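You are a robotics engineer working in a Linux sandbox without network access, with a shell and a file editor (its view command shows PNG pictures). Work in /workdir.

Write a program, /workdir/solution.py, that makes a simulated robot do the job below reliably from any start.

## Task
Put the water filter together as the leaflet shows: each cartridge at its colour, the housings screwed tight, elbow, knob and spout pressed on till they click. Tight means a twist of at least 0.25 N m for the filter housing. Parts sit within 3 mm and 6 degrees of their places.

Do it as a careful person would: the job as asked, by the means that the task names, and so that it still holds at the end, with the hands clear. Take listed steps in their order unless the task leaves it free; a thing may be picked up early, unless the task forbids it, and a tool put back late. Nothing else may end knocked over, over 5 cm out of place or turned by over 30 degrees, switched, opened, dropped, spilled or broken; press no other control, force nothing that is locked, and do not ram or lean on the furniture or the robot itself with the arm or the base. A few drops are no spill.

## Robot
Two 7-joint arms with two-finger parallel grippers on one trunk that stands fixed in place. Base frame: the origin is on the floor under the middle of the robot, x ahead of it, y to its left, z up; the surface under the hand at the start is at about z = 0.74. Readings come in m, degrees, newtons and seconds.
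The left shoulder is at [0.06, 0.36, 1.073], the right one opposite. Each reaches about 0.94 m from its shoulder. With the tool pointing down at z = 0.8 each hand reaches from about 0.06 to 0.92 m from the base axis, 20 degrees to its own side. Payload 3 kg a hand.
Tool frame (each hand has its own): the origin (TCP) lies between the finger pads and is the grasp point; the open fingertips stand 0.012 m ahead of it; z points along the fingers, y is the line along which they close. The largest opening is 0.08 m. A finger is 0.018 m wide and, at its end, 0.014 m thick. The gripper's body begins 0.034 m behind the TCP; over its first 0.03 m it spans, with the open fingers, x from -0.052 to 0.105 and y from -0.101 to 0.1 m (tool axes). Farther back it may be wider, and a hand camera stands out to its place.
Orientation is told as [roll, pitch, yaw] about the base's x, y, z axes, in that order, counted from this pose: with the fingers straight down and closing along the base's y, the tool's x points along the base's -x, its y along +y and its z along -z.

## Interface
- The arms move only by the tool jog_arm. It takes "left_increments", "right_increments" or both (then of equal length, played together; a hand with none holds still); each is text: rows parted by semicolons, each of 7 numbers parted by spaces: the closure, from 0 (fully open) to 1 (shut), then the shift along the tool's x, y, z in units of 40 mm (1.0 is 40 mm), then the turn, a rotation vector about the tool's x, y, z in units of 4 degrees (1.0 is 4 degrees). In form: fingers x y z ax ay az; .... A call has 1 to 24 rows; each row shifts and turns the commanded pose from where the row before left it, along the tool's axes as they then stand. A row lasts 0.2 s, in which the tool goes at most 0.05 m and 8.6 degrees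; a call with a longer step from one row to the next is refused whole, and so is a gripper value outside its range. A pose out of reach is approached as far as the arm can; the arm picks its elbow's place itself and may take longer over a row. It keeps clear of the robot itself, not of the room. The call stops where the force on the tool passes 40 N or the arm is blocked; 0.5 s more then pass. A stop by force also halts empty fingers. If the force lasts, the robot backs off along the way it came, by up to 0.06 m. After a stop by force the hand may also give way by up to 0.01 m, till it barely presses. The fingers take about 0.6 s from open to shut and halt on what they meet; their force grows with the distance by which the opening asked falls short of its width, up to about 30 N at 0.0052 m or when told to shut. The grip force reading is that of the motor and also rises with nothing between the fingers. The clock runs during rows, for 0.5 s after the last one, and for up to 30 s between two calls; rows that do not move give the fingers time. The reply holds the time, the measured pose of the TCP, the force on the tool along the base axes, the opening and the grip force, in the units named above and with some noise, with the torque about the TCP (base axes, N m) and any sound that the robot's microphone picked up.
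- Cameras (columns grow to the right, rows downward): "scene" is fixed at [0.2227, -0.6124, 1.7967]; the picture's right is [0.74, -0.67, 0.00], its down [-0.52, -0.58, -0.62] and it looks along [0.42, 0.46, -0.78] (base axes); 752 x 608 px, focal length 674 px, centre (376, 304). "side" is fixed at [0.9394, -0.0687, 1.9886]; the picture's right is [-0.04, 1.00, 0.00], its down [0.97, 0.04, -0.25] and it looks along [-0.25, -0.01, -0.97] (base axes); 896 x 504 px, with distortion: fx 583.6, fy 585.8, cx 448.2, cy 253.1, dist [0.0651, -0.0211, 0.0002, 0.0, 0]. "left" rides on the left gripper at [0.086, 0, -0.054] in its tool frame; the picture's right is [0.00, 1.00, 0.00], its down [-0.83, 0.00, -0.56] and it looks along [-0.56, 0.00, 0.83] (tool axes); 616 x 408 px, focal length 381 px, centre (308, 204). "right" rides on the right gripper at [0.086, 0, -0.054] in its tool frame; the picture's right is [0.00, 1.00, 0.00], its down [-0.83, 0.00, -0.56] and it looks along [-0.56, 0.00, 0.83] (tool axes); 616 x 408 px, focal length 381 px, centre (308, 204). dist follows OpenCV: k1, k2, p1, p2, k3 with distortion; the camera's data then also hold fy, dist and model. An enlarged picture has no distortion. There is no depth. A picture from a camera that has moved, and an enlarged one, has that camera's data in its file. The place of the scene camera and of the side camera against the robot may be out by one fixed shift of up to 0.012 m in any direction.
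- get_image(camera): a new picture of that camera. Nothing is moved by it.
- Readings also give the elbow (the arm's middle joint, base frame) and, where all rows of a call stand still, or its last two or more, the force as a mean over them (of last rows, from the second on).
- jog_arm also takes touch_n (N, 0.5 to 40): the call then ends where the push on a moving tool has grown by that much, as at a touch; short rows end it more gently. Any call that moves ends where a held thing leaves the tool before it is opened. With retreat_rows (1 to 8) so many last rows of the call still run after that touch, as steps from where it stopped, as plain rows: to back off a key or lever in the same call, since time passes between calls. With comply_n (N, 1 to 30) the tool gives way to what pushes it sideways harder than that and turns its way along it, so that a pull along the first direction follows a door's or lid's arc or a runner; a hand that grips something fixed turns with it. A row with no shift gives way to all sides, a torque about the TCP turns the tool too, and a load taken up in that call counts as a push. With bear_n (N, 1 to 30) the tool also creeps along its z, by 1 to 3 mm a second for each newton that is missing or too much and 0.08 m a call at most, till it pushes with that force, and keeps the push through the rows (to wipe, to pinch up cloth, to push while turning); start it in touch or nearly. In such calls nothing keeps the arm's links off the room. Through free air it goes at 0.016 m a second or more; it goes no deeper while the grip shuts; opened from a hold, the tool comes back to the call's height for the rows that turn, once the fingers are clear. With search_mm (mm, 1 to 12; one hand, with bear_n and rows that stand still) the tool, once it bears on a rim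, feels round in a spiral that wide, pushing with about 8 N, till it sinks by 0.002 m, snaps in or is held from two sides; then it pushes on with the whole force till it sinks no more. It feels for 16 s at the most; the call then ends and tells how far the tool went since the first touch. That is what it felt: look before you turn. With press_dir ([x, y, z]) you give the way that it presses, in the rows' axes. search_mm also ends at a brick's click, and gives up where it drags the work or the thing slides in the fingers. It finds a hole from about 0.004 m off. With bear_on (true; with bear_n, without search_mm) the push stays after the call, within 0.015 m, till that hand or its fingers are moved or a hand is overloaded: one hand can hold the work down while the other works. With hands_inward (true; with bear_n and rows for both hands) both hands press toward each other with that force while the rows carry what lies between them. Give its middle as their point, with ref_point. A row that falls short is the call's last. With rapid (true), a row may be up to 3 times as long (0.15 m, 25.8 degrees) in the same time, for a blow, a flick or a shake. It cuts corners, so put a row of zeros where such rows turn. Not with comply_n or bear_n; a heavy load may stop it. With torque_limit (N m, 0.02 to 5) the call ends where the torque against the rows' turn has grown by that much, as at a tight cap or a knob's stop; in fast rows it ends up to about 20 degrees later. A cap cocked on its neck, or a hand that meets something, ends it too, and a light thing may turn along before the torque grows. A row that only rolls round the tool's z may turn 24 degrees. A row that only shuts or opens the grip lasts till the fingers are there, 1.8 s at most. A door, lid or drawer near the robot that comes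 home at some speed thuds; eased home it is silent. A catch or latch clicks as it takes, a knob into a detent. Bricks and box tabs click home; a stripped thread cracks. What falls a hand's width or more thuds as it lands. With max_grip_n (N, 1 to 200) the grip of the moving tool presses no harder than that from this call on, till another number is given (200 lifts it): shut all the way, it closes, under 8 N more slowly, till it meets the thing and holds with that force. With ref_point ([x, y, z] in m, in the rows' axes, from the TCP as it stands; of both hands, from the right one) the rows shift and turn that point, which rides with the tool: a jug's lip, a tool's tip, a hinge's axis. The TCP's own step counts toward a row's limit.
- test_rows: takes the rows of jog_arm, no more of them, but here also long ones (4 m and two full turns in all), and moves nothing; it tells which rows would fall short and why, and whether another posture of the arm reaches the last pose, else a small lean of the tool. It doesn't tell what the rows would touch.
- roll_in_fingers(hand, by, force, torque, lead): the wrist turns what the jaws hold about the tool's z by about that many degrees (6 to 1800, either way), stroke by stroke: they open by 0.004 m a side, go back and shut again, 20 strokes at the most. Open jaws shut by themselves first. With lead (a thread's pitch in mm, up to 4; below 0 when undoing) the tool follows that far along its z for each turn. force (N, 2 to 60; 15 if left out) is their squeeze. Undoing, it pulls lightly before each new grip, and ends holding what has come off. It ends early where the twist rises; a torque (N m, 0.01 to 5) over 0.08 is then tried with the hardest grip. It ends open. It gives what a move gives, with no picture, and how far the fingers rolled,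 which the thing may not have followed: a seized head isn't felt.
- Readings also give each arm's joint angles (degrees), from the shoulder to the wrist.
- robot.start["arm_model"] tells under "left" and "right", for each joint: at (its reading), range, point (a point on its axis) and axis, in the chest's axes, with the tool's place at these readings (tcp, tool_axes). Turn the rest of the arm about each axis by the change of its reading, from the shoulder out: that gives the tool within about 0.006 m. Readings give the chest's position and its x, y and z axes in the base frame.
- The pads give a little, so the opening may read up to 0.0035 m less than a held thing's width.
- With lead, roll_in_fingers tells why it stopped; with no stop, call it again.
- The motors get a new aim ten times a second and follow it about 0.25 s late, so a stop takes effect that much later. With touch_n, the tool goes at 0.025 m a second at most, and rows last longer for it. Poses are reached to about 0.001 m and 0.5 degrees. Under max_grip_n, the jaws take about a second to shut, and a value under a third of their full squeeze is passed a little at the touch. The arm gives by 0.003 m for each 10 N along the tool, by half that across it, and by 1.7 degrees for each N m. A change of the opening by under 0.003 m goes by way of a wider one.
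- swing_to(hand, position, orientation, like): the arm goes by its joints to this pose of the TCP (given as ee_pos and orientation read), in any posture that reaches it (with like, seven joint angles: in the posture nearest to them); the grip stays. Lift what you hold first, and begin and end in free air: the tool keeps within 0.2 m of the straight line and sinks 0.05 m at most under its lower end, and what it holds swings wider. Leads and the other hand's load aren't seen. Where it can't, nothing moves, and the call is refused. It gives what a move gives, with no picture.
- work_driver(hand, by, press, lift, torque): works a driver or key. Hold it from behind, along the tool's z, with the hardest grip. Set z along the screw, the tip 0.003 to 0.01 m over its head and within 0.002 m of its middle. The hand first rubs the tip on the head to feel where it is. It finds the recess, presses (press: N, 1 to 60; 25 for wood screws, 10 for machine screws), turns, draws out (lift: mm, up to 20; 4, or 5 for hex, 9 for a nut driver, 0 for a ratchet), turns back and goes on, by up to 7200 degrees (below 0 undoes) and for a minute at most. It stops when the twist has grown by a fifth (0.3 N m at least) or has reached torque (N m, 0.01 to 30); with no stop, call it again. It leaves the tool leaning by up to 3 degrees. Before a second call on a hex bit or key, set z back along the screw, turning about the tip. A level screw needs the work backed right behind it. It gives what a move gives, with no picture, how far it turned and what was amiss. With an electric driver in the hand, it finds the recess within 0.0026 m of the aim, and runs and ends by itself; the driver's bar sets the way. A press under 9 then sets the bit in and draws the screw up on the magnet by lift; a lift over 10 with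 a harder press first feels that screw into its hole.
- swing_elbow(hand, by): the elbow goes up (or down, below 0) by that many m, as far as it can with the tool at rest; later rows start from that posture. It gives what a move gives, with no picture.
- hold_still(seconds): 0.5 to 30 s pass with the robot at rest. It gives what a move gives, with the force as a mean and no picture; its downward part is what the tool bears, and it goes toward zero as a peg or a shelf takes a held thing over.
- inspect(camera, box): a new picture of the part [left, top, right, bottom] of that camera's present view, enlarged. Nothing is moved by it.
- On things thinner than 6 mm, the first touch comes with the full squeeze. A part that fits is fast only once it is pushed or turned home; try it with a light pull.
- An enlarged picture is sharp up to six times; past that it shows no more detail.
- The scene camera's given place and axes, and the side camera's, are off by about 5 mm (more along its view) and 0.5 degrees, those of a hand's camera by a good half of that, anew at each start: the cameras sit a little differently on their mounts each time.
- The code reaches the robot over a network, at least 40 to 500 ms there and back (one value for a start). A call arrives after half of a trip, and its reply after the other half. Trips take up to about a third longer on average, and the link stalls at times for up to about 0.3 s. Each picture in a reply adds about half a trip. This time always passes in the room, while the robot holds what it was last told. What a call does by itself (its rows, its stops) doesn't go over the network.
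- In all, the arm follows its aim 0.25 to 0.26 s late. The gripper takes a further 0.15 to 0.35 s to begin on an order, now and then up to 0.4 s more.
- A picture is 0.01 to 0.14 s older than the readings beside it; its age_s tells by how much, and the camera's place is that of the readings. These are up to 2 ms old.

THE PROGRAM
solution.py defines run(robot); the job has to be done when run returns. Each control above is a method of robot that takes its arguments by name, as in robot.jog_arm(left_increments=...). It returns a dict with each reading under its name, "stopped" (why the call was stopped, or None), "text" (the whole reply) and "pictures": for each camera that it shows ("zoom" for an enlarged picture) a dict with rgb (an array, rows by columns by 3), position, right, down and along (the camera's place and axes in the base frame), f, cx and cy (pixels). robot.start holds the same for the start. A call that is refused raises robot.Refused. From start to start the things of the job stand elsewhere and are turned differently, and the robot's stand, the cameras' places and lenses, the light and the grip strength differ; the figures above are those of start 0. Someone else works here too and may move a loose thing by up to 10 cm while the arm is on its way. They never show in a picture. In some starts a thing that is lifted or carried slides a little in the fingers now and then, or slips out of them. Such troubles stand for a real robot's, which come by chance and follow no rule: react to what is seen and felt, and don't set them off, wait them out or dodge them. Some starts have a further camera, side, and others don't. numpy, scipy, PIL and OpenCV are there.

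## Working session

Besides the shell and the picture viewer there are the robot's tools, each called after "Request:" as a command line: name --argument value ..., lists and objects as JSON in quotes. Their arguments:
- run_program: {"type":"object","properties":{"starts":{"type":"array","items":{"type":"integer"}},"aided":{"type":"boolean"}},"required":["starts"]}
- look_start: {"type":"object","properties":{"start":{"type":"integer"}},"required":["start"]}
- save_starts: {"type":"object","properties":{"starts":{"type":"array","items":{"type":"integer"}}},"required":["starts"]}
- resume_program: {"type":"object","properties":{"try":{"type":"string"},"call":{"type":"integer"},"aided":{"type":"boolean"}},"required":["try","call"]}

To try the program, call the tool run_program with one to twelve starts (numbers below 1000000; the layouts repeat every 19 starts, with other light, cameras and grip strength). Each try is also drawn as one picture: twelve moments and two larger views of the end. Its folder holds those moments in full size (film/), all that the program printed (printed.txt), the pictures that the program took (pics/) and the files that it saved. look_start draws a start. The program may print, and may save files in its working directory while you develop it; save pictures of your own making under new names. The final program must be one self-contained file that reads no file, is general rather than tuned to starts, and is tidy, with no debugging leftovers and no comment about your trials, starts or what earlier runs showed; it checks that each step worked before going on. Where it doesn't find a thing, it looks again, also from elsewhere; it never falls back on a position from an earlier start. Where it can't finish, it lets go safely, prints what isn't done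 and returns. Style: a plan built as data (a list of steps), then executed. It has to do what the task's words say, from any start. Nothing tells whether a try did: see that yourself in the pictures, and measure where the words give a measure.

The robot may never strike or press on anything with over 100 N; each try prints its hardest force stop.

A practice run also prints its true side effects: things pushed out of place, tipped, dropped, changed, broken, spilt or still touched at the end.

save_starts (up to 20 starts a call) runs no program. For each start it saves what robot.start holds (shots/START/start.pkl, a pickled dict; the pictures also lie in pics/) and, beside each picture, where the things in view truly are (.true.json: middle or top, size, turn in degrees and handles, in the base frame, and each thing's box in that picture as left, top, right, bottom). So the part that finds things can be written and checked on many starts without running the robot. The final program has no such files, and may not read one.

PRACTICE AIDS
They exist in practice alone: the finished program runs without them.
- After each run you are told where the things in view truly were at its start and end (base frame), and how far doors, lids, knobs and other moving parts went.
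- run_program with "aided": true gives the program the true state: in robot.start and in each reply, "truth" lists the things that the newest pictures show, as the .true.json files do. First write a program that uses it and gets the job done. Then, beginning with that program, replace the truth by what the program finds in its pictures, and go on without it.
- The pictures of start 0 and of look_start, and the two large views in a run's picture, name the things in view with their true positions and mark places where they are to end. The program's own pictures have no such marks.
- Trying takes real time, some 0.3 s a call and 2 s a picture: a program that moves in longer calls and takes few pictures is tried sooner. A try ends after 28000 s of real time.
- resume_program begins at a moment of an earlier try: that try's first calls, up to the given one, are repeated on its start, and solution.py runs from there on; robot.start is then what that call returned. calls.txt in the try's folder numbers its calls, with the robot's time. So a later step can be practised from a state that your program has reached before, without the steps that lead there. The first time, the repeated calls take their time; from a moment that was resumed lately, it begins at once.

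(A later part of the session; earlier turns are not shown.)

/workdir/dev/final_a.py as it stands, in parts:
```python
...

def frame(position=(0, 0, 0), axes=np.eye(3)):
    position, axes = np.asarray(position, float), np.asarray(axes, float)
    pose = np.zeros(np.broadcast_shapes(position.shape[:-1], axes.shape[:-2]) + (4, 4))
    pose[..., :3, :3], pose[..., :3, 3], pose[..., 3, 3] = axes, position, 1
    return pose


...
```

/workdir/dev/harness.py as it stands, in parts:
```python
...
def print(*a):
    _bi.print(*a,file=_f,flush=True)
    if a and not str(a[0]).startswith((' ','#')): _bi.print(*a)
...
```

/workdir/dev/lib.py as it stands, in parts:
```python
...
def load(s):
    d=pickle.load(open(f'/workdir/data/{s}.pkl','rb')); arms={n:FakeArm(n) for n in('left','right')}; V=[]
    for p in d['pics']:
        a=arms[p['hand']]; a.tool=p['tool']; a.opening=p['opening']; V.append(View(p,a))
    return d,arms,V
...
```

Request:
run_program --starts '[82,83,84,85,86,87,88,89,90,91,92,93]' --aided false

```text
start 82: the program ran to its end; ended at 1228 s after 859 calls; force stops 0; side effects: none; picture: runs/028_start82/film.png
truly, at the start (base frame, m): sealing ring middle [0.616, 0.221, 0.76], turned 92.0 degrees; sediment cartridge middle [0.807, 0.386, 0.795], turned 85.0 degrees; sealing ring middle [0.711, 0.223, 0.76], turned 92.0 degrees; carbon cartridge middle [0.579, 0.377, 0.795], turned -91.0 degrees; sealing ring middle [0.806, 0.226, 0.76], turned 92.0 degrees; mineral cartridge middle [0.68, 0.367, 0.795], turned 167.0 degrees; thimble strainer middle [0.601, -0.46, 0.762], turned 24.0 degrees; filter housing middle [0.647, -0.372, 0.802], turned -99.0 degrees; filter housing middle [0.738, -0.535, 0.767], turned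 -168.0 degrees; filter housing middle [0.831, -0.427, 0.802], turned -166.0 degrees; inlet elbow middle [0.657, -0.255, 0.77], turned -158.0 degrees; tap knob middle [0.71, -0.236, 0.76], turned -79.0 degrees; swivel spout middle [0.855, -0.275, 0.758], turned -8.0 degrees; housing board middle [0.712, -0.327, 0.754], turned -82.0 degrees; cartridge board middle [0.709, 0.278, 0.75], turned -88.0 degrees; water filter base middle [0.717, -0.022, 0.768], turned -90.0 degrees
truly, at the end (base frame, m): sealing ring middle [0.744, -0.107, 0.776], turned -44.0 degrees; sediment cartridge middle [0.746, 0.062, 0.821], turned 55.0 degrees; sealing ring middle [0.747, 0.063, 0.776], turned 131.0 degrees; carbon cartridge middle [0.745, -0.023, 0.821], turned -91.0 degrees; sealing ring middle [0.746, -0.023, 0.776], turned 92.0 degrees; mineral cartridge middle [0.745, -0.107, 0.821], turned -44.0 degrees; thimble strainer middle [0.679, 0.079, 0.788], turned -167.0 degrees; filter housing middle [0.746, 0.063, 0.833], turned 100.0 degrees; filter housing middle [0.745, -0.107, 0.833], turned -43.0 degrees; filter housing middle [0.745, -0.022, 0.833], turned -136.0 degrees; inlet elbow middle [0.678, 0.086, 0.796], turned -91.0 degrees; tap knob middle [0.677, -0.022, 0.79], turned 151.0 degrees; swivel spout middle [0.676, -0.146, 0.847], turned -90.0 degrees
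The water filter is put together.

start 83: the program ran to its end; ended at 1181 s after 778 calls; force stops 0; side effects: none; picture: runs/028_start83/film.png
truly, at the start (base frame, m): sealing ring middle [0.56, 0.276, 0.76], turned 86.0 degrees; sediment cartridge middle [0.731, 0.358, 0.795], turned -21.0 degrees; sealing ring middle [0.655, 0.269, 0.76], turned 86.0 degrees; carbon cartridge middle [0.669, 0.506, 0.758], turned 167.0 degrees; sealing ring middle [0.75, 0.263, 0.76], turned 86.0 degrees; mineral cartridge middle [0.634, 0.351, 0.795], turned 172.0 degrees; thimble strainer middle [0.774, 0.051, 0.754], turned -62.0 degrees; filter housing middle [0.548, -0.332, 0.802], turned 63.0 degrees; filter housing middle [0.649, -0.32, 0.802], turned -169.0 degrees; filter housing middle [0.864, -0.438, 0.767], turned -124.0 degrees; inlet elbow middle [0.679, -0.132, 0.753], turned 1.0 degrees; tap knob middle [0.737, -0.26, 0.76], turned -175.0 degrees; swivel spout middle [0.834, -0.24, 0.753], turned -91.0 degrees; housing board middle [0.664, -0.276, 0.754], turned -93.0 degrees; water filter base middle [0.667, 0.028, 0.768], turned -90.0 degrees; cartridge board middle [0.659, 0.324, 0.75], turned -94.0 degrees
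truly, at the end (base frame, m): sealing ring middle [0.691, -0.058, 0.776], turned -144.0 degrees; sediment cartridge middle [0.693, 0.112, 0.821], turned -21.0 degrees; sealing ring middle [0.692, 0.028, 0.776], turned -106.0 degrees; carbon cartridge middle [0.693, 0.027, 0.821], turned 176.0 degrees; sealing ring middle [0.693, 0.112, 0.776], turned 95.0 degrees; mineral cartridge middle [0.691, -0.057, 0.821], turned -39.0 degrees; thimble strainer middle [0.626, 0.128, 0.788], turned 88.0 degrees; filter housing middle [0.693, 0.027, 0.833], turned 100.0 degrees; filter housing middle [0.694, 0.112, 0.833], turned -10.0 degrees; filter housing middle [0.692, -0.058, 0.833], turned 37.0 degrees; inlet elbow middle [0.626, 0.136, 0.796], turned -90.0 degrees; tap knob middle [0.625, 0.028, 0.79], turned 44.0 degrees; swivel spout middle [0.623, -0.096, 0.847], turned -92.0 degrees
housing screwed tight over the black cartridge: the housing slipped out
spout clicked onto its post: the spout slipped out
The water filter is put together.

start 84: the program ran to its end; ended at 1335 s after 741 calls; force stops 0; side effects: none; picture: runs/028_start84/film.png
truly, at the start (base frame, m): sealing ring middle [0.573, 0.385, 0.76], turned 90.0 degrees; sediment cartridge middle [0.8, 0.256, 0.757], turned -173.0 degrees; sealing ring middle [0.668, 0.385, 0.76], turned 90.0 degrees; carbon cartridge middle [0.386, 0.319, 0.787], turned -169.0 degrees; sealing ring middle [0.763, 0.385, 0.76], turned 90.0 degrees; mineral cartridge middle [0.638, 0.463, 0.795], turned -179.0 degrees; thimble strainer middle [0.68, -0.17, 0.762], turned -35.0 degrees; filter housing middle [0.442, -0.14, 0.794], turned -4.0 degrees; filter housing middle [0.667, -0.237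, 0.802], turned 90.0 degrees; filter housing middle [0.756, -0.28, 0.802], turned 14.0 degrees; inlet elbow middle [0.635, -0.035, 0.755], turned 148.0 degrees; tap knob middle [0.719, -0.047, 0.758], turned -113.0 degrees; swivel spout middle [0.775, -0.126, 0.821], turned -90.0 degrees; housing board middle [0.667, -0.177, 0.754], turned -90.0 degrees; water filter base middle [0.667, 0.128, 0.768], turned -90.0 degrees; cartridge board middle [0.668, 0.44, 0.75], turned -90.0 degrees
truly, at the end (base frame, m): sealing ring middle [0.695, 0.044, 0.776], turned 42.0 degrees; sediment cartridge middle [0.694, 0.214, 0.821], turned -93.0 degrees; sealing ring middle [0.694, 0.214, 0.776], turned 111.0 degrees; carbon cartridge middle [0.695, 0.129, 0.821], turned -179.0 degrees; sealing ring middle [0.694, 0.129, 0.776], turned 70.0 degrees; mineral cartridge middle [0.694, 0.044, 0.821], turned -40.0 degrees; thimble strainer middle [0.625, 0.228, 0.788], turned -105.0 degrees; filter housing middle [0.694, 0.214, 0.833], turned 173.0 degrees; filter housing middle [0.694, 0.129, 0.833], turned -69.0 degrees; filter housing middle [0.695, 0.044, 0.833], turned 36.0 degrees; inlet elbow middle [0.626, 0.236, 0.796], turned -90.0 degrees; tap knob middle [0.626, 0.128, 0.79], turned 161.0 degrees; swivel spout middle [0.627, 0.004, 0.847], turned -90.0 degrees; lemon curd jar middle [0.442, -0.622, 0.775], turned -90.0 degrees
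elbow clicked onto the inlet: the elbow lies otherwise than planned
elbow clicked onto the inlet: the elbow lies otherwise than planned
The water filter is put together.

start 85: the program ran to its end; ended at 1115 s after 682 calls; force stops 0; side effects: none; picture: runs/028_start85/film.png
truly, at the start (base frame, m): sealing ring middle [0.563, 0.393, 0.76], turned 95.0 degrees; sediment cartridge middle [0.712, 0.472, 0.795], turned 22.0 degrees; sealing ring middle [0.658, 0.4, 0.76], turned 95.0 degrees; carbon cartridge middle [0.52, 0.5, 0.795], turned 71.0 degrees; sealing ring middle [0.753, 0.408, 0.76], turned 95.0 degrees; mineral cartridge middle [0.604, 0.532, 0.795], turned -100.0 degrees; thimble strainer middle [0.799, -0.06, 0.762], turned -48.0 degrees; filter housing middle [0.413, -0.215, 0.767], turned -95.0 degrees; filter housing middle [0.605, -0.129, 0.802], turned -143.0 degrees; filter housing middle [0.653, -0.349, 0.768], turned 167.0 degrees; inlet elbow middle [0.622, -0.051, 0.77], turned 74.0 degrees; tap knob middle [0.682, -0.08, 0.76], turned -110.0 degrees; swivel spout middle [0.753, -0.125, 0.821], turned -94.0 degrees; housing board middle [0.642, -0.168, 0.754], turned -94.0 degrees; water filter base middle [0.667, 0.128, 0.768], turned -90.0 degrees; cartridge board middle [0.654, 0.455, 0.75], turned -85.0 degrees
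truly, at the end (base frame, m): sealing ring middle [0.694, 0.043, 0.776], turned 85.0 degrees; sediment cartridge middle [0.696, 0.212, 0.821], turned 141.0 degrees; sealing ring middle [0.696, 0.213, 0.776], turned -78.0 degrees; carbon cartridge middle [0.696, 0.129, 0.821], turned 30.0 degrees; sealing ring middle [0.695, 0.129, 0.776], turned 85.0 degrees; mineral cartridge middle [0.696, 0.043, 0.821], turned 40.0 degrees; thimble strainer middle [0.629, 0.228, 0.788], turned 41.0 degrees; filter housing middle [0.695, 0.043, 0.833], turned -142.0 degrees; filter housing middle [0.696, 0.213, 0.833], turned 47.0 degrees; filter housing middle [0.696, 0.128, 0.833], turned -167.0 degrees; inlet elbow middle [0.629, 0.237, 0.796], turned -91.0 degrees; tap knob middle [0.628, 0.129, 0.79], turned -141.0 degrees; swivel spout middle [0.626, 0.005, 0.847], turned -93.0 degrees; lemon curd jar middle [0.442, -0.622, 0.775], turned -90.0 degrees
The water filter is put together.

start 86: the program ran to its end; ended at 1462 s after 908 calls; force stops 0; side effects: none; picture: runs/028_start86/film.png
truly, at the start (base frame, m): sealing ring middle [0.557, 0.309, 0.76], turned 88.0 degrees; sediment cartridge middle [0.869, 0.455, 0.758], turned -87.0 degrees; sealing ring middle [0.652, 0.306, 0.76], turned 88.0 degrees; carbon cartridge middle [0.541, 0.554, 0.757], turned -5.0 degrees; sealing ring middle [0.747, 0.304, 0.76], turned 88.0 degrees; mineral cartridge middle [0.679, 0.416, 0.795], turned 85.0 degrees; thimble strainer middle [0.476, 0.029, 0.754], turned -117.0 degrees; filter housing middle [0.571, -0.236, 0.802], turned 8.0 degrees; filter housing middle [0.592, -0.4, 0.794], turned 159.0 degrees; filter housing middle [0.842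, -0.399, 0.767], turned 34.0 degrees; inlet elbow middle [0.6, -0.155, 0.77], turned 6.0 degrees; tap knob middle [0.713, -0.203, 0.76], turned -115.0 degrees; swivel spout middle [0.816, -0.208, 0.756], turned 170.0 degrees; housing board middle [0.667, -0.227, 0.754], turned -90.0 degrees; cartridge board middle [0.654, 0.361, 0.75], turned -92.0 degrees; water filter base middle [0.667, 0.078, 0.768], turned -90.0 degrees
truly, at the end (base frame, m): sealing ring middle [0.694, -0.005, 0.776], turned 69.0 degrees; sediment cartridge middle [0.693, 0.164, 0.821], turned -119.0 degrees; carbon cartridge middle [0.693, 0.079, 0.821], turned 125.0 degrees; sealing ring middle [0.693, 0.08, 0.776], turned 88.0 degrees; mineral cartridge middle [0.694, -0.006, 0.821], turned 55.0 degrees; thimble strainer middle [0.626, 0.178, 0.788], turned 152.0 degrees; filter housing middle [0.694, 0.164, 0.833], turned -152.0 degrees; filter housing middle [0.694, 0.079, 0.833], turned -168.0 degrees; filter housing middle [0.695, -0.006, 0.833], turned -103.0 degrees; inlet elbow middle [0.626, 0.187, 0.796], turned -90.0 degrees; tap knob middle [0.626, 0.079, 0.79], turned 130.0 degrees; swivel spout middle [0.627, -0.045, 0.847], turned -89.0 degrees
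strainer in the inlet: the strainer does not go onto its seat
spout clicked onto its post: the spout lies otherwise than planned
The water filter is put together.

start 87: the program ran to its end; ended at 1300 s after 752 calls; force stops 0; side effects: none; picture: runs/028_start87/film.png
truly, at the start (base frame, m): sealing ring middle [0.625, 0.238, 0.76], turned 93.0 degrees; sediment cartridge middle [0.786, 0.386, 0.795], turned 13.0 degrees; sealing ring middle [0.72, 0.242, 0.76], turned 93.0 degrees; carbon cartridge middle [0.406, 0.194, 0.787], turned 100.0 degrees; sealing ring middle [0.815, 0.247, 0.76], turned 93.0 degrees; mineral cartridge middle [0.658, 0.327, 0.795], turned 66.0 degrees; thimble strainer middle [0.851, -0.031, 0.754], turned 94.0 degrees; filter housing middle [0.583, -0.375, 0.802], turned -145.0 degrees; filter housing middle [0.712, -0.355, 0.802], turned -96.0 degrees; filter housing middle [0.854, -0.377, 0.802], turned 145.0 degrees; inlet elbow middle [0.659, -0.227, 0.77], turned -84.0 degrees; tap knob middle [0.71, -0.207, 0.76], turned 171.0 degrees; swivel spout middle [0.84, -0.28, 0.754], turned 78.0 degrees; cartridge board middle [0.718, 0.297, 0.75], turned -87.0 degrees; water filter base middle [0.717, -0.022, 0.768], turned -90.0 degrees; housing board middle [0.717, -0.327, 0.754], turned -90.0 degrees
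truly, at the end (base frame, m): sealing ring middle [0.745, -0.106, 0.776], turned -57.0 degrees; sediment cartridge middle [0.745, 0.063, 0.821], turned -17.0 degrees; sealing ring middle [0.745, 0.065, 0.776], turned 34.0 degrees; carbon cartridge middle [0.745, -0.021, 0.821], turned -79.0 degrees; sealing ring middle [0.746, -0.021, 0.776], turned 72.0 degrees; mineral cartridge middle [0.746, -0.106, 0.821], turned -105.0 degrees; thimble strainer middle [0.677, 0.079, 0.788], turned 60.0 degrees; filter housing middle [0.746, -0.106, 0.833], turned 65.0 degrees; filter housing middle [0.745, 0.064, 0.833], turned 104.0 degrees; filter housing middle [0.746, -0.021, 0.833], turned 166.0 degrees; inlet elbow middle [0.677, 0.086, 0.796], turned -90.0 degrees; tap knob middle [0.678, -0.022, 0.79], turned 76.0 degrees; swivel spout middle [0.678, -0.146, 0.847], turned -89.0 degrees
black cartridge at its colour: the strainer lies otherwise than planned
blue cartridge at its colour: the blue cartridge slipped out
spout clicked onto its post: the spout slipped out
The water filter is put together.

start 88: the program ran to its end; ended at 1055 s after 698 calls; force stops 0; side effects: none; picture: runs/028_start88/film.png
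truly, at the start (base frame, m): sealing ring middle [0.607, 0.215, 0.76], turned 91.0 degrees; sediment cartridge middle [0.911, 0.276, 0.787], turned 79.0 degrees; sealing ring middle [0.702, 0.216, 0.76], turned 91.0 degrees; carbon cartridge middle [0.626, 0.474, 0.787], turned -148.0 degrees; sealing ring middle [0.797, 0.218, 0.76], turned 91.0 degrees; mineral cartridge middle [0.759, 0.479, 0.787], turned 171.0 degrees; thimble strainer middle [0.638, -0.44, 0.762], turned 88.0 degrees; filter housing middle [0.507, -0.367, 0.767], turned -79.0 degrees; filter housing middle [0.639, -0.373, 0.802], turned -90.0 degrees; filter housing middle [0.847, -0.374, 0.802], turned -141.0 degrees; inlet elbow middle [0.679, -0.303, 0.77], turned -145.0 degrees; tap knob middle [0.723, -0.198, 0.758], turned -35.0 degrees; swivel spout middle [0.8, -0.263, 0.758], turned -83.0 degrees; cartridge board middle [0.702, 0.271, 0.75], turned -89.0 degrees; housing board middle [0.717, -0.327, 0.754], turned -90.0 degrees; water filter base middle [0.717, -0.022, 0.768], turned -90.0 degrees
truly, at the end (base frame, m): sealing ring middle [0.739, -0.108, 0.776], turned -101.0 degrees; sediment cartridge middle [0.741, 0.061, 0.821], turned 87.0 degrees; sealing ring middle [0.74, 0.062, 0.776], turned 90.0 degrees; carbon cartridge middle [0.741, -0.024, 0.821], turned 172.0 degrees; sealing ring middle [0.74, -0.023, 0.776], turned 91.0 degrees; mineral cartridge middle [0.74, -0.107, 0.821], turned -60.0 degrees; thimble strainer middle [0.674, 0.077, 0.788], turned -103.0 degrees; filter housing middle [0.74, -0.108, 0.833], turned 138.0 degrees; filter housing middle [0.742, 0.062, 0.833], turned 109.0 degrees; filter housing middle [0.741, -0.023, 0.833], turned -120.0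 degrees; inlet elbow middle [0.674, 0.086, 0.796], turned -91.0 degrees; tap knob middle [0.673, -0.022, 0.79], turned -100.0 degrees; swivel spout middle [0.672, -0.146, 0.847], turned -90.0 degrees
spout clicked onto its post: the spout lies otherwise than planned
The water filter is put together.

start 89: the program ran to its end; ended at 1165 s after 744 calls; force stops 0; side effects: none; picture: runs/028_start89/film.png
truly, at the start (base frame, m): sealing ring middle [0.548, 0.385, 0.76], turned 82.0 degrees; sediment cartridge middle [0.871, 0.398, 0.787], turned 20.0 degrees; sealing ring middle [0.643, 0.372, 0.76], turned 82.0 degrees; carbon cartridge middle [0.62, 0.549, 0.795], turned -85.0 degrees; sealing ring middle [0.737, 0.36, 0.76], turned 82.0 degrees; mineral cartridge middle [0.693, 0.467, 0.795], turned 49.0 degrees; thimble strainer middle [0.762, 0.171, 0.754], turned 94.0 degrees; filter housing middle [0.442, -0.293, 0.768], turned -80.0 degrees; filter housing middle [0.681, -0.232, 0.802], turned -32.0 degrees; filter housing middle [0.745, -0.416, 0.767], turned -162.0 degrees; inlet elbow middle [0.594, -0.214, 0.77], turned 32.0 degrees; tap knob middle [0.654, -0.162, 0.76], turned -48.0 degrees; swivel spout middle [0.729, -0.137, 0.758], turned 30.0 degrees; housing board middle [0.654, -0.219, 0.754], turned -83.0 degrees; water filter base middle [0.667, 0.128, 0.768], turned -90.0 degrees; cartridge board middle [0.65, 0.427, 0.75], turned -98.0 degrees
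truly, at the end (base frame, m): sealing ring middle [0.694, 0.045, 0.776], turned 52.0 degrees; sediment cartridge middle [0.695, 0.214, 0.821], turned -171.0 degrees; sealing ring middle [0.694, 0.129, 0.776], turned 54.0 degrees; carbon cartridge middle [0.695, 0.13, 0.821], turned -125.0 degrees; sealing ring middle [0.695, 0.215, 0.776], turned 82.0 degrees; mineral cartridge middle [0.694, 0.045, 0.821], turned 9.0 degrees; thimble strainer middle [0.628, 0.229, 0.788], turned 14.0 degrees; filter housing middle [0.695, 0.129, 0.833], turned -72.0 degrees; filter housing middle [0.695, 0.214, 0.833], turned 171.0 degrees; filter housing middle [0.695, 0.044, 0.833], turned 81.0 degrees; inlet elbow middle [0.627, 0.237, 0.796], turned -89.0 degrees; tap knob middle [0.627, 0.129, 0.79], turned 85.0 degrees; swivel spout middle [0.627, 0.005, 0.847], turned -89.0 degrees; lemon curd jar middle [0.442, -0.622, 0.775], turned -90.0 degrees
The water filter is put together.

start 90: the program ran to its end; ended at 1333 s after 846 calls; force stops 0; side effects: none; picture: runs/028_start90/film.png
truly, at the start (base frame, m): sealing ring middle [0.57, 0.221, 0.76], turned 92.0 degrees; sediment cartridge middle [0.796, 0.313, 0.795], turned 172.0 degrees; sealing ring middle [0.665, 0.224, 0.76], turned 92.0 degrees; carbon cartridge middle [0.44, 0.259, 0.758], turned -89.0 degrees; sealing ring middle [0.76, 0.228, 0.76], turned 92.0 degrees; mineral cartridge middle [0.604, 0.379, 0.795], turned 118.0 degrees; thimble strainer middle [0.596, -0.324, 0.762], turned 77.0 degrees; filter housing middle [0.529, -0.382, 0.802], turned -79.0 degrees; filter housing middle [0.627, -0.397, 0.802], turned -32.0 degrees; filter housing middle [0.855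, -0.478, 0.767], turned 68.0 degrees; inlet elbow middle [0.641, -0.196, 0.753], turned 166.0 degrees; tap knob middle [0.667, -0.286, 0.76], turned -66.0 degrees; swivel spout middle [0.732, -0.345, 0.757], turned 100.0 degrees; cartridge board middle [0.663, 0.279, 0.75], turned -88.0 degrees; housing board middle [0.627, -0.362, 0.754], turned -83.0 degrees; water filter base middle [0.667, -0.022, 0.768], turned -90.0 degrees
truly, at the end (base frame, m): sealing ring middle [0.695, -0.107, 0.776], turned -110.0 degrees; sediment cartridge middle [0.697, 0.062, 0.821], turned -89.0 degrees; sealing ring middle [0.697, 0.063, 0.776], turned 62.0 degrees; carbon cartridge middle [0.696, -0.022, 0.821], turned -174.0 degrees; sealing ring middle [0.697, -0.022, 0.776], turned 31.0 degrees; mineral cartridge middle [0.696, -0.107, 0.821], turned -53.0 degrees; thimble strainer middle [0.63, 0.079, 0.788], turned -114.0 degrees; filter housing middle [0.697, -0.022, 0.833], turned -91.0 degrees; filter housing middle [0.698, 0.063, 0.833], turned -4.0 degrees; filter housing middle [0.695, -0.107, 0.833], turned -161.0 degrees; inlet elbow middle [0.63, 0.087, 0.796], turned -90.0 degrees; tap knob middle [0.629, -0.021, 0.79], turned 113.0 degrees; swivel spout middle [0.627, -0.145, 0.847], turned -91.0 degrees
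black cartridge at its colour: the black cartridge slipped out
The water filter is put together.

start 91: the program ran to its end; ended at 1485 s after 908 calls; force stops 0; side effects: none; picture: runs/028_start91/film.png
truly, at the start (base frame, m): sealing ring middle [0.572, 0.278, 0.76], turned 90.0 degrees; sediment cartridge middle [0.694, 0.373, 0.795], turned 175.0 degrees; sealing ring middle [0.667, 0.278, 0.76], turned 90.0 degrees; carbon cartridge middle [0.451, 0.318, 0.757], turned -84.0 degrees; sealing ring middle [0.762, 0.278, 0.76], turned 90.0 degrees; mineral cartridge middle [0.601, 0.448, 0.795], turned 111.0 degrees; thimble strainer middle [0.426, -0.295, 0.754], turned -13.0 degrees; filter housing middle [0.59, -0.469, 0.767], turned 178.0 degrees; filter housing middle [0.617, -0.288, 0.802], turned 170.0 degrees; filter housing middle [0.781, -0.25, 0.802], turned 155.0 degrees; inlet elbow middle [0.606, -0.207, 0.77], turned 54.0 degrees; tap knob middle [0.725, -0.177, 0.76], turned -50.0 degrees; swivel spout middle [0.87, -0.211, 0.751], turned -50.0 degrees; cartridge board middle [0.667, 0.333, 0.75], turned -90.0 degrees; housing board middle [0.667, -0.277, 0.754], turned -90.0 degrees; water filter base middle [0.667, 0.028, 0.768], turned -90.0 degrees
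truly, at the end (base frame, m): sealing ring middle [0.692, -0.058, 0.776], turned 119.0 degrees; sediment cartridge middle [0.693, 0.112, 0.821], turned 155.0 degrees; sealing ring middle [0.693, 0.113, 0.776], turned 50.0 degrees; carbon cartridge middle [0.692, 0.028, 0.821], turned 134.0 degrees; sealing ring middle [0.693, 0.027, 0.776], turned -12.0 degrees; mineral cartridge middle [0.692, -0.058, 0.821], turned -108.0 degrees; thimble strainer middle [0.626, 0.128, 0.788], turned -133.0 degrees; filter housing middle [0.692, -0.057, 0.833], turned 86.0 degrees; filter housing middle [0.693, 0.028, 0.833], turned 12.0 degrees; filter housing middle [0.693, 0.113, 0.833], turned -34.0 degrees; inlet elbow middle [0.625, 0.136, 0.796], turned -90.0 degrees; tap knob middle [0.625, 0.028, 0.79], turned 159.0 degrees; swivel spout middle [0.624, -0.096, 0.847], turned -90.0 degrees
sealing ring over the black neck: things have been moved
elbow clicked onto the inlet: the fingers closed to 0.000 m on the elbow
spout clicked onto its post: the spout is not where it was
spout clicked onto its post: the fingers closed to 0.000 m on the spout
spout clicked onto its post: the spout lies otherwise than planned
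The water filter is put together.

start 92: the program ran to its end; ended at 1080 s after 747 calls; force stops 0; side effects: none; picture: runs/028_start92/film.png
truly, at the start (base frame, m): sealing ring middle [0.575, 0.167, 0.76], turned 91.0 degrees; sediment cartridge middle [0.728, 0.309, 0.795], turned -149.0 degrees; sealing ring middle [0.67, 0.168, 0.76], turned 91.0 degrees; carbon cartridge middle [0.44, 0.123, 0.787], turned -129.0 degrees; sealing ring middle [0.765, 0.17, 0.76], turned 91.0 degrees; mineral cartridge middle [0.619, 0.243, 0.795], turned 44.0 degrees; thimble strainer middle [0.684, -0.509, 0.754], turned 125.0 degrees; filter housing middle [0.523, -0.465, 0.802], turned -54.0 degrees; filter housing middle [0.615, -0.581, 0.767], turned -11.0 degrees; filter housing middle [0.801, -0.437, 0.802], turned -30.0 degrees; inlet elbow middle [0.612, -0.414, 0.77], turned 35.0 degrees; tap knob middle [0.69, -0.367, 0.76], turned -19.0 degrees; swivel spout middle [0.803, -0.284, 0.75], turned -174.0 degrees; housing board middle [0.667, -0.377, 0.754], turned -90.0 degrees; water filter base middle [0.667, -0.072, 0.768], turned -90.0 degrees; cartridge board middle [0.669, 0.223, 0.75], turned -89.0 degrees
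truly, at the end (base frame, m): sealing ring middle [0.695, -0.157, 0.776], turned 91.0 degrees; sediment cartridge middle [0.695, 0.013, 0.821], turned -169.0 degrees; sealing ring middle [0.695, 0.014, 0.776], turned 179.0 degrees; carbon cartridge middle [0.694, -0.072, 0.821], turned 49.0 degrees; sealing ring middle [0.694, -0.072, 0.776], turned 60.0 degrees; mineral cartridge middle [0.694, -0.156, 0.821], turned -166.0 degrees; thimble strainer middle [0.627, 0.028, 0.788], turned -32.0 degrees; filter housing middle [0.695, -0.072, 0.833], turned 177.0 degrees; filter housing middle [0.694, -0.157, 0.833], turned -135.0 degrees; filter housing middle [0.695, 0.013, 0.833], turned 2.0 degrees; inlet elbow middle [0.628, 0.036, 0.796], turned -91.0 degrees; tap knob middle [0.627, -0.072, 0.79], turned -160.0 degrees; swivel spout middle [0.626, -0.196, 0.847], turned -90.0 degrees
housing screwed tight over the blue cartridge: the housing slipped out
strainer in the inlet: the strainer slipped out
spout clicked onto its post: the spout lies otherwise than planned
spout clicked onto its post: the spout lies otherwise than planned
The water filter is put together.

start 93: the program ran to its end; ended at 1135 s after 681 calls; force stops 0; side effects: none; picture: runs/028_start93/film.png
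truly, at the start (base frame, m): sealing ring middle [0.559, 0.377, 0.76], turned 89.0 degrees; sediment cartridge middle [0.712, 0.437, 0.795], turned 71.0 degrees; sealing ring middle [0.654, 0.374, 0.76], turned 89.0 degrees; carbon cartridge middle [0.519, 0.504, 0.795], turned 98.0 degrees; sealing ring middle [0.749, 0.372, 0.76], turned 89.0 degrees; mineral cartridge middle [0.567, 0.617, 0.787], turned -146.0 degrees; thimble strainer middle [0.927, -0.181, 0.754], turned -134.0 degrees; filter housing middle [0.527, -0.233, 0.802], turned 10.0 degrees; filter housing middle [0.709, -0.399, 0.767], turned -165.0 degrees; filter housing middle [0.744, -0.251, 0.802], turned -157.0 degrees; inlet elbow middle [0.621, -0.151, 0.77], turned -103.0 degrees; tap knob middle [0.685, -0.134, 0.76], turned -84.0 degrees; swivel spout middle [0.742, -0.175, 0.758], turned 84.0 degrees; housing board middle [0.658, -0.192, 0.754], turned -84.0 degrees; water filter base middle [0.667, 0.128, 0.768], turned -90.0 degrees; cartridge board middle [0.655, 0.429, 0.75], turned -91.0 degrees
truly, at the end (base frame, m): sealing ring middle [0.694, 0.044, 0.776], turned 59.0 degrees; sediment cartridge middle [0.693, 0.213, 0.821], turned 51.0 degrees; sealing ring middle [0.694, 0.214, 0.776], turned -33.0 degrees; carbon cartridge middle [0.694, 0.128, 0.821], turned 58.0 degrees; sealing ring middle [0.695, 0.128, 0.776], turned 170.0 degrees; mineral cartridge middle [0.693, 0.044, 0.821], turned 164.0 degrees; thimble strainer middle [0.627, 0.228, 0.788], turned -153.0 degrees; filter housing middle [0.694, 0.128, 0.833], turned -149.0 degrees; filter housing middle [0.694, 0.043, 0.833], turned -124.0 degrees; filter housing middle [0.694, 0.213, 0.833], turned 45.0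 degrees; inlet elbow middle [0.627, 0.236, 0.796], turned -91.0 degrees; tap knob middle [0.626, 0.128, 0.79], turned 95.0 degrees; swivel spout middle [0.626, 0.004, 0.847], turned -90.0 degrees; lemon curd jar middle [0.442, -0.622, 0.775], turned -90.0 degrees
The water filter is put together.
```

```bash
cd /workdir; cmp solution.py dev/final_a.py && echo same; ls runs/028_start86 runs/028_start86/film; ls runs/028_start86/pics | wc -l; head -c 1500 runs/028_start86/calls.txt; echo; cat runs/028_start86/printed.txt
```

```text
same
runs/028_start86:
calls.txt
film
film.png
pics
printed.txt
solution.py

runs/028_start86/film:
00_0s.png
01_37s.png
02_116s.png
03_166s.png
04_232s.png
05_359s.png
06_497s.png
07_761s.png
08_892s.png
09_1043s.png
10_1292s.png
11_1462s.png
394
1 0.9 s jog_arm
2 3.0 s swing_to
3 3.9 s jog_arm
4 6.5 s swing_to
5 8.2 s hold_still
6 8.5 s get_image
7 8.8 s get_image
8 11.3 s swing_to
9 11.6 s get_image
10 13.6 s swing_to
11 13.8 s get_image
12 16.2 s swing_to
13 17.6 s jog_arm
14 17.9 s get_image
15 19.0 s jog_arm
16 22.2 s swing_to
17 22.5 s get_image
18 24.8 s swing_to
19 25.0 s get_image
20 27.9 s swing_to
21 28.1 s get_image
22 31.0 s swing_to
23 31.2 s get_image
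24 34.2 s swing_to
25 34.5 s get_image
26 37.3 s swing_to
27 37.5 s get_image
28 40.8 s swing_to
29 41.0 s get_image
30 43.2 s swing_to
31 45.3 s jog_arm
32 45.5 s get_image
33 46.6 s jog_arm
34 49.7 s swing_to
35 50.0 s get_image
36 52.4 s swing_to
37 52.7 s get_image
38 55.7 s swing_to
39 56.0 s get_image
40 58.9 s swing_to
41 59.1 s get_image
42 62.1 s swing_to
43 62.3 s get_image
44 65.5 s swing_to
45 65.8 s get_image
46 97.7 s swing_to
47 100.5 s swing_to
48 100.8 s get_image
49 101.3 s inspect
50 102.9 s swing_to
51 105.6 s jog_arm
52 105.9 s inspect
53 108.8 s jog_arm
54 110.7 s jog_arm
55 111.7 s jog_arm
56 112.7 s jog_arm
57 114.5 s jog_arm
58 116.5 s jog_arm
59 118.0 s jog_arm
60 119.5 s swing_to
61 119.7 s get_image
62 121.4 s swing_to
63 123.9 s jog_arm
64 124.2 s inspect
65 125.8 s jog_arm
66 126.8 s jog_arm
67 127.8 s jog_arm
68 128.7 s jog_arm
69 129.9 s jog_arm
70 130.2 s inspect
71 131.9 s jog_arm
72 133.2 s jog_arm
73 134.8 s jog_arm
74 136.6 s jog_arm
75 136.8 s inspect
76 138.3 s jog_arm
77 139.7 s swing_to
78 139.9 s get_image
79 140.4
strainer in the inlet: the strainer does not go onto its seat
spout clicked onto its post: the spout lies otherwise than planned
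The water filter is put together.
```

View /workdir/runs/028_start86/film.png

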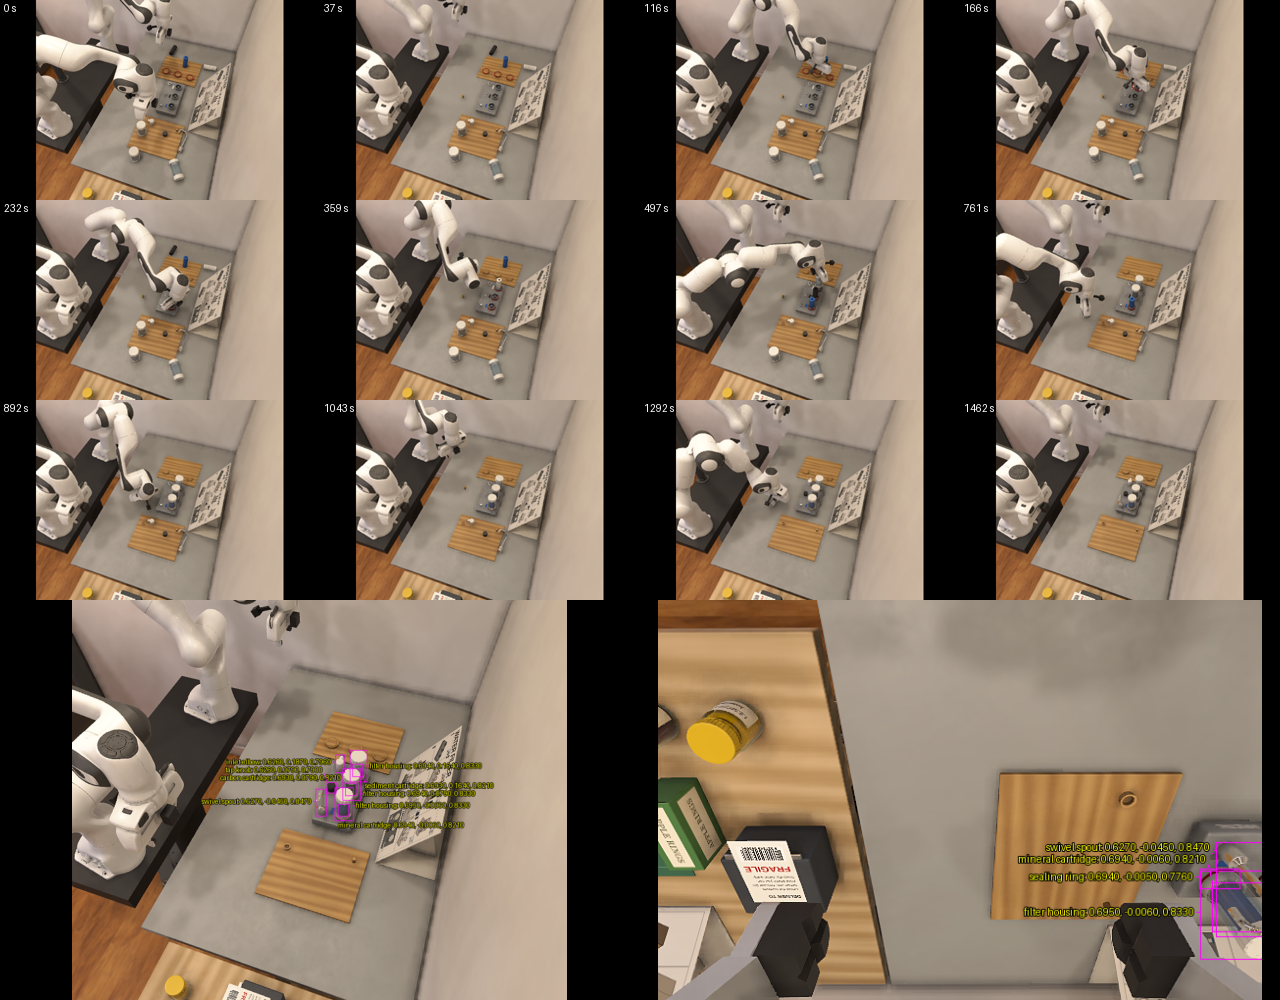

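```bash
cd /workdir/runs/028_start86/pics; ls | head -8; ls | tail -4; cat $(ls *.json | tail -1) | head -c 700; cd /workdir/dev; python - <<'EOF'
import glob,json,numpy as np,cv2
P=np.array([0.694,0.164,0.777]); out=[]
for j in sorted(glob.glob('/workdir/runs/028_start86/pics/*.json')):
    d=json.load(open(j))
    if 'position' not in d: continue
    v=P-d['position']; z=v@d['along']; im=cv2.imread(j.replace('.json','.png'))
    if z<0.05: continue
    u=np.array([v@d['right'],v@d['down']])/z*d['f']+[d['cx'],d['cy']]
    if (u>60).all() and u[0]<im.shape[1]-60 and u[1]<im.shape[0]-60 and z<0.32:
        s=int(0.11*d['f']/z); c=cv2.resize(cv2.getRectSubPix(im,(s,s),tuple(map(float,u))),(300,300),interpolation=cv2.INTER_CUBIC)
        cv2.putText(c,j.split('/')[-1][:-5],(4,18),0,.55,(0,255,255),1); out.append(c)
print(len(out)); idx=np.unique(np.linspace(0,len(out)-1,15).astype(int)); out=[out[i] for i in idx]
while len(out)%5: out.append(out[0]*0)
cv2.imwrite('/workdir/view/r86.png',np.vstack([np.hstack(out[i:i+5]) for i in range(0,len(out),5)]))
EOF
```

```text
000_left.json
000_left.png
000_right.json
000_right.png
000_scene.json
000_scene.png
000_side.json
000_side.png
965_left.json
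965_left.png
966_zoom.json
966_zoom.png
{"position": [0.5656, 0.0576, 1.0074], "right": [1.0, 0.0066, 0.0054], "down": [0.0024, -0.829, 0.5591], "along": [0.0082, -0.5591, -0.829], "f": 428.8, "cx": 269.1, "cy": 229.7, "age_s": 0.124}49
```

View /workdir/view/r86.png

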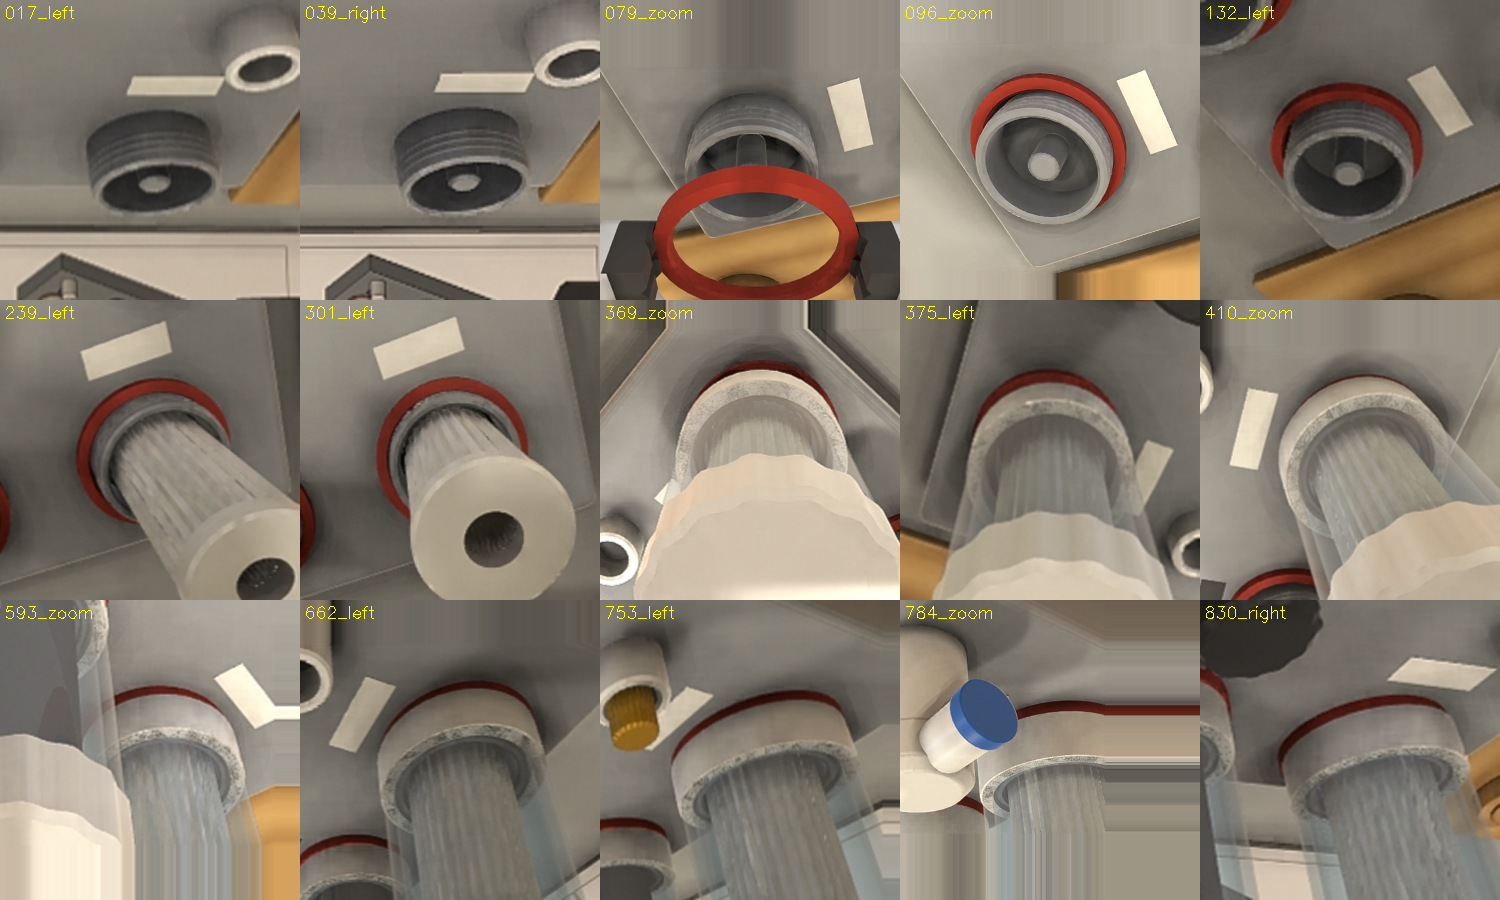

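```bash
cd /workdir && cmp solution.py dev/final_a.py && echo identical; python3 -m py_compile solution.py && echo compiles; wc -l solution.py; grep -nE "open\(|truth|pickle|imwrite|imread|np\.load|np\.save" solution.py; ls -la solution.py; ls | tail -30
```

```text
identical
compiles
2323 solution.py
-rw-r--r-- 1 agent agent 116634 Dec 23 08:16 solution.py
__pycache__
build.sh
data
dev
ex.py
exlib.py
mont.py
pics
runs
shots
solution.py
src
start0
tr.py
view
```

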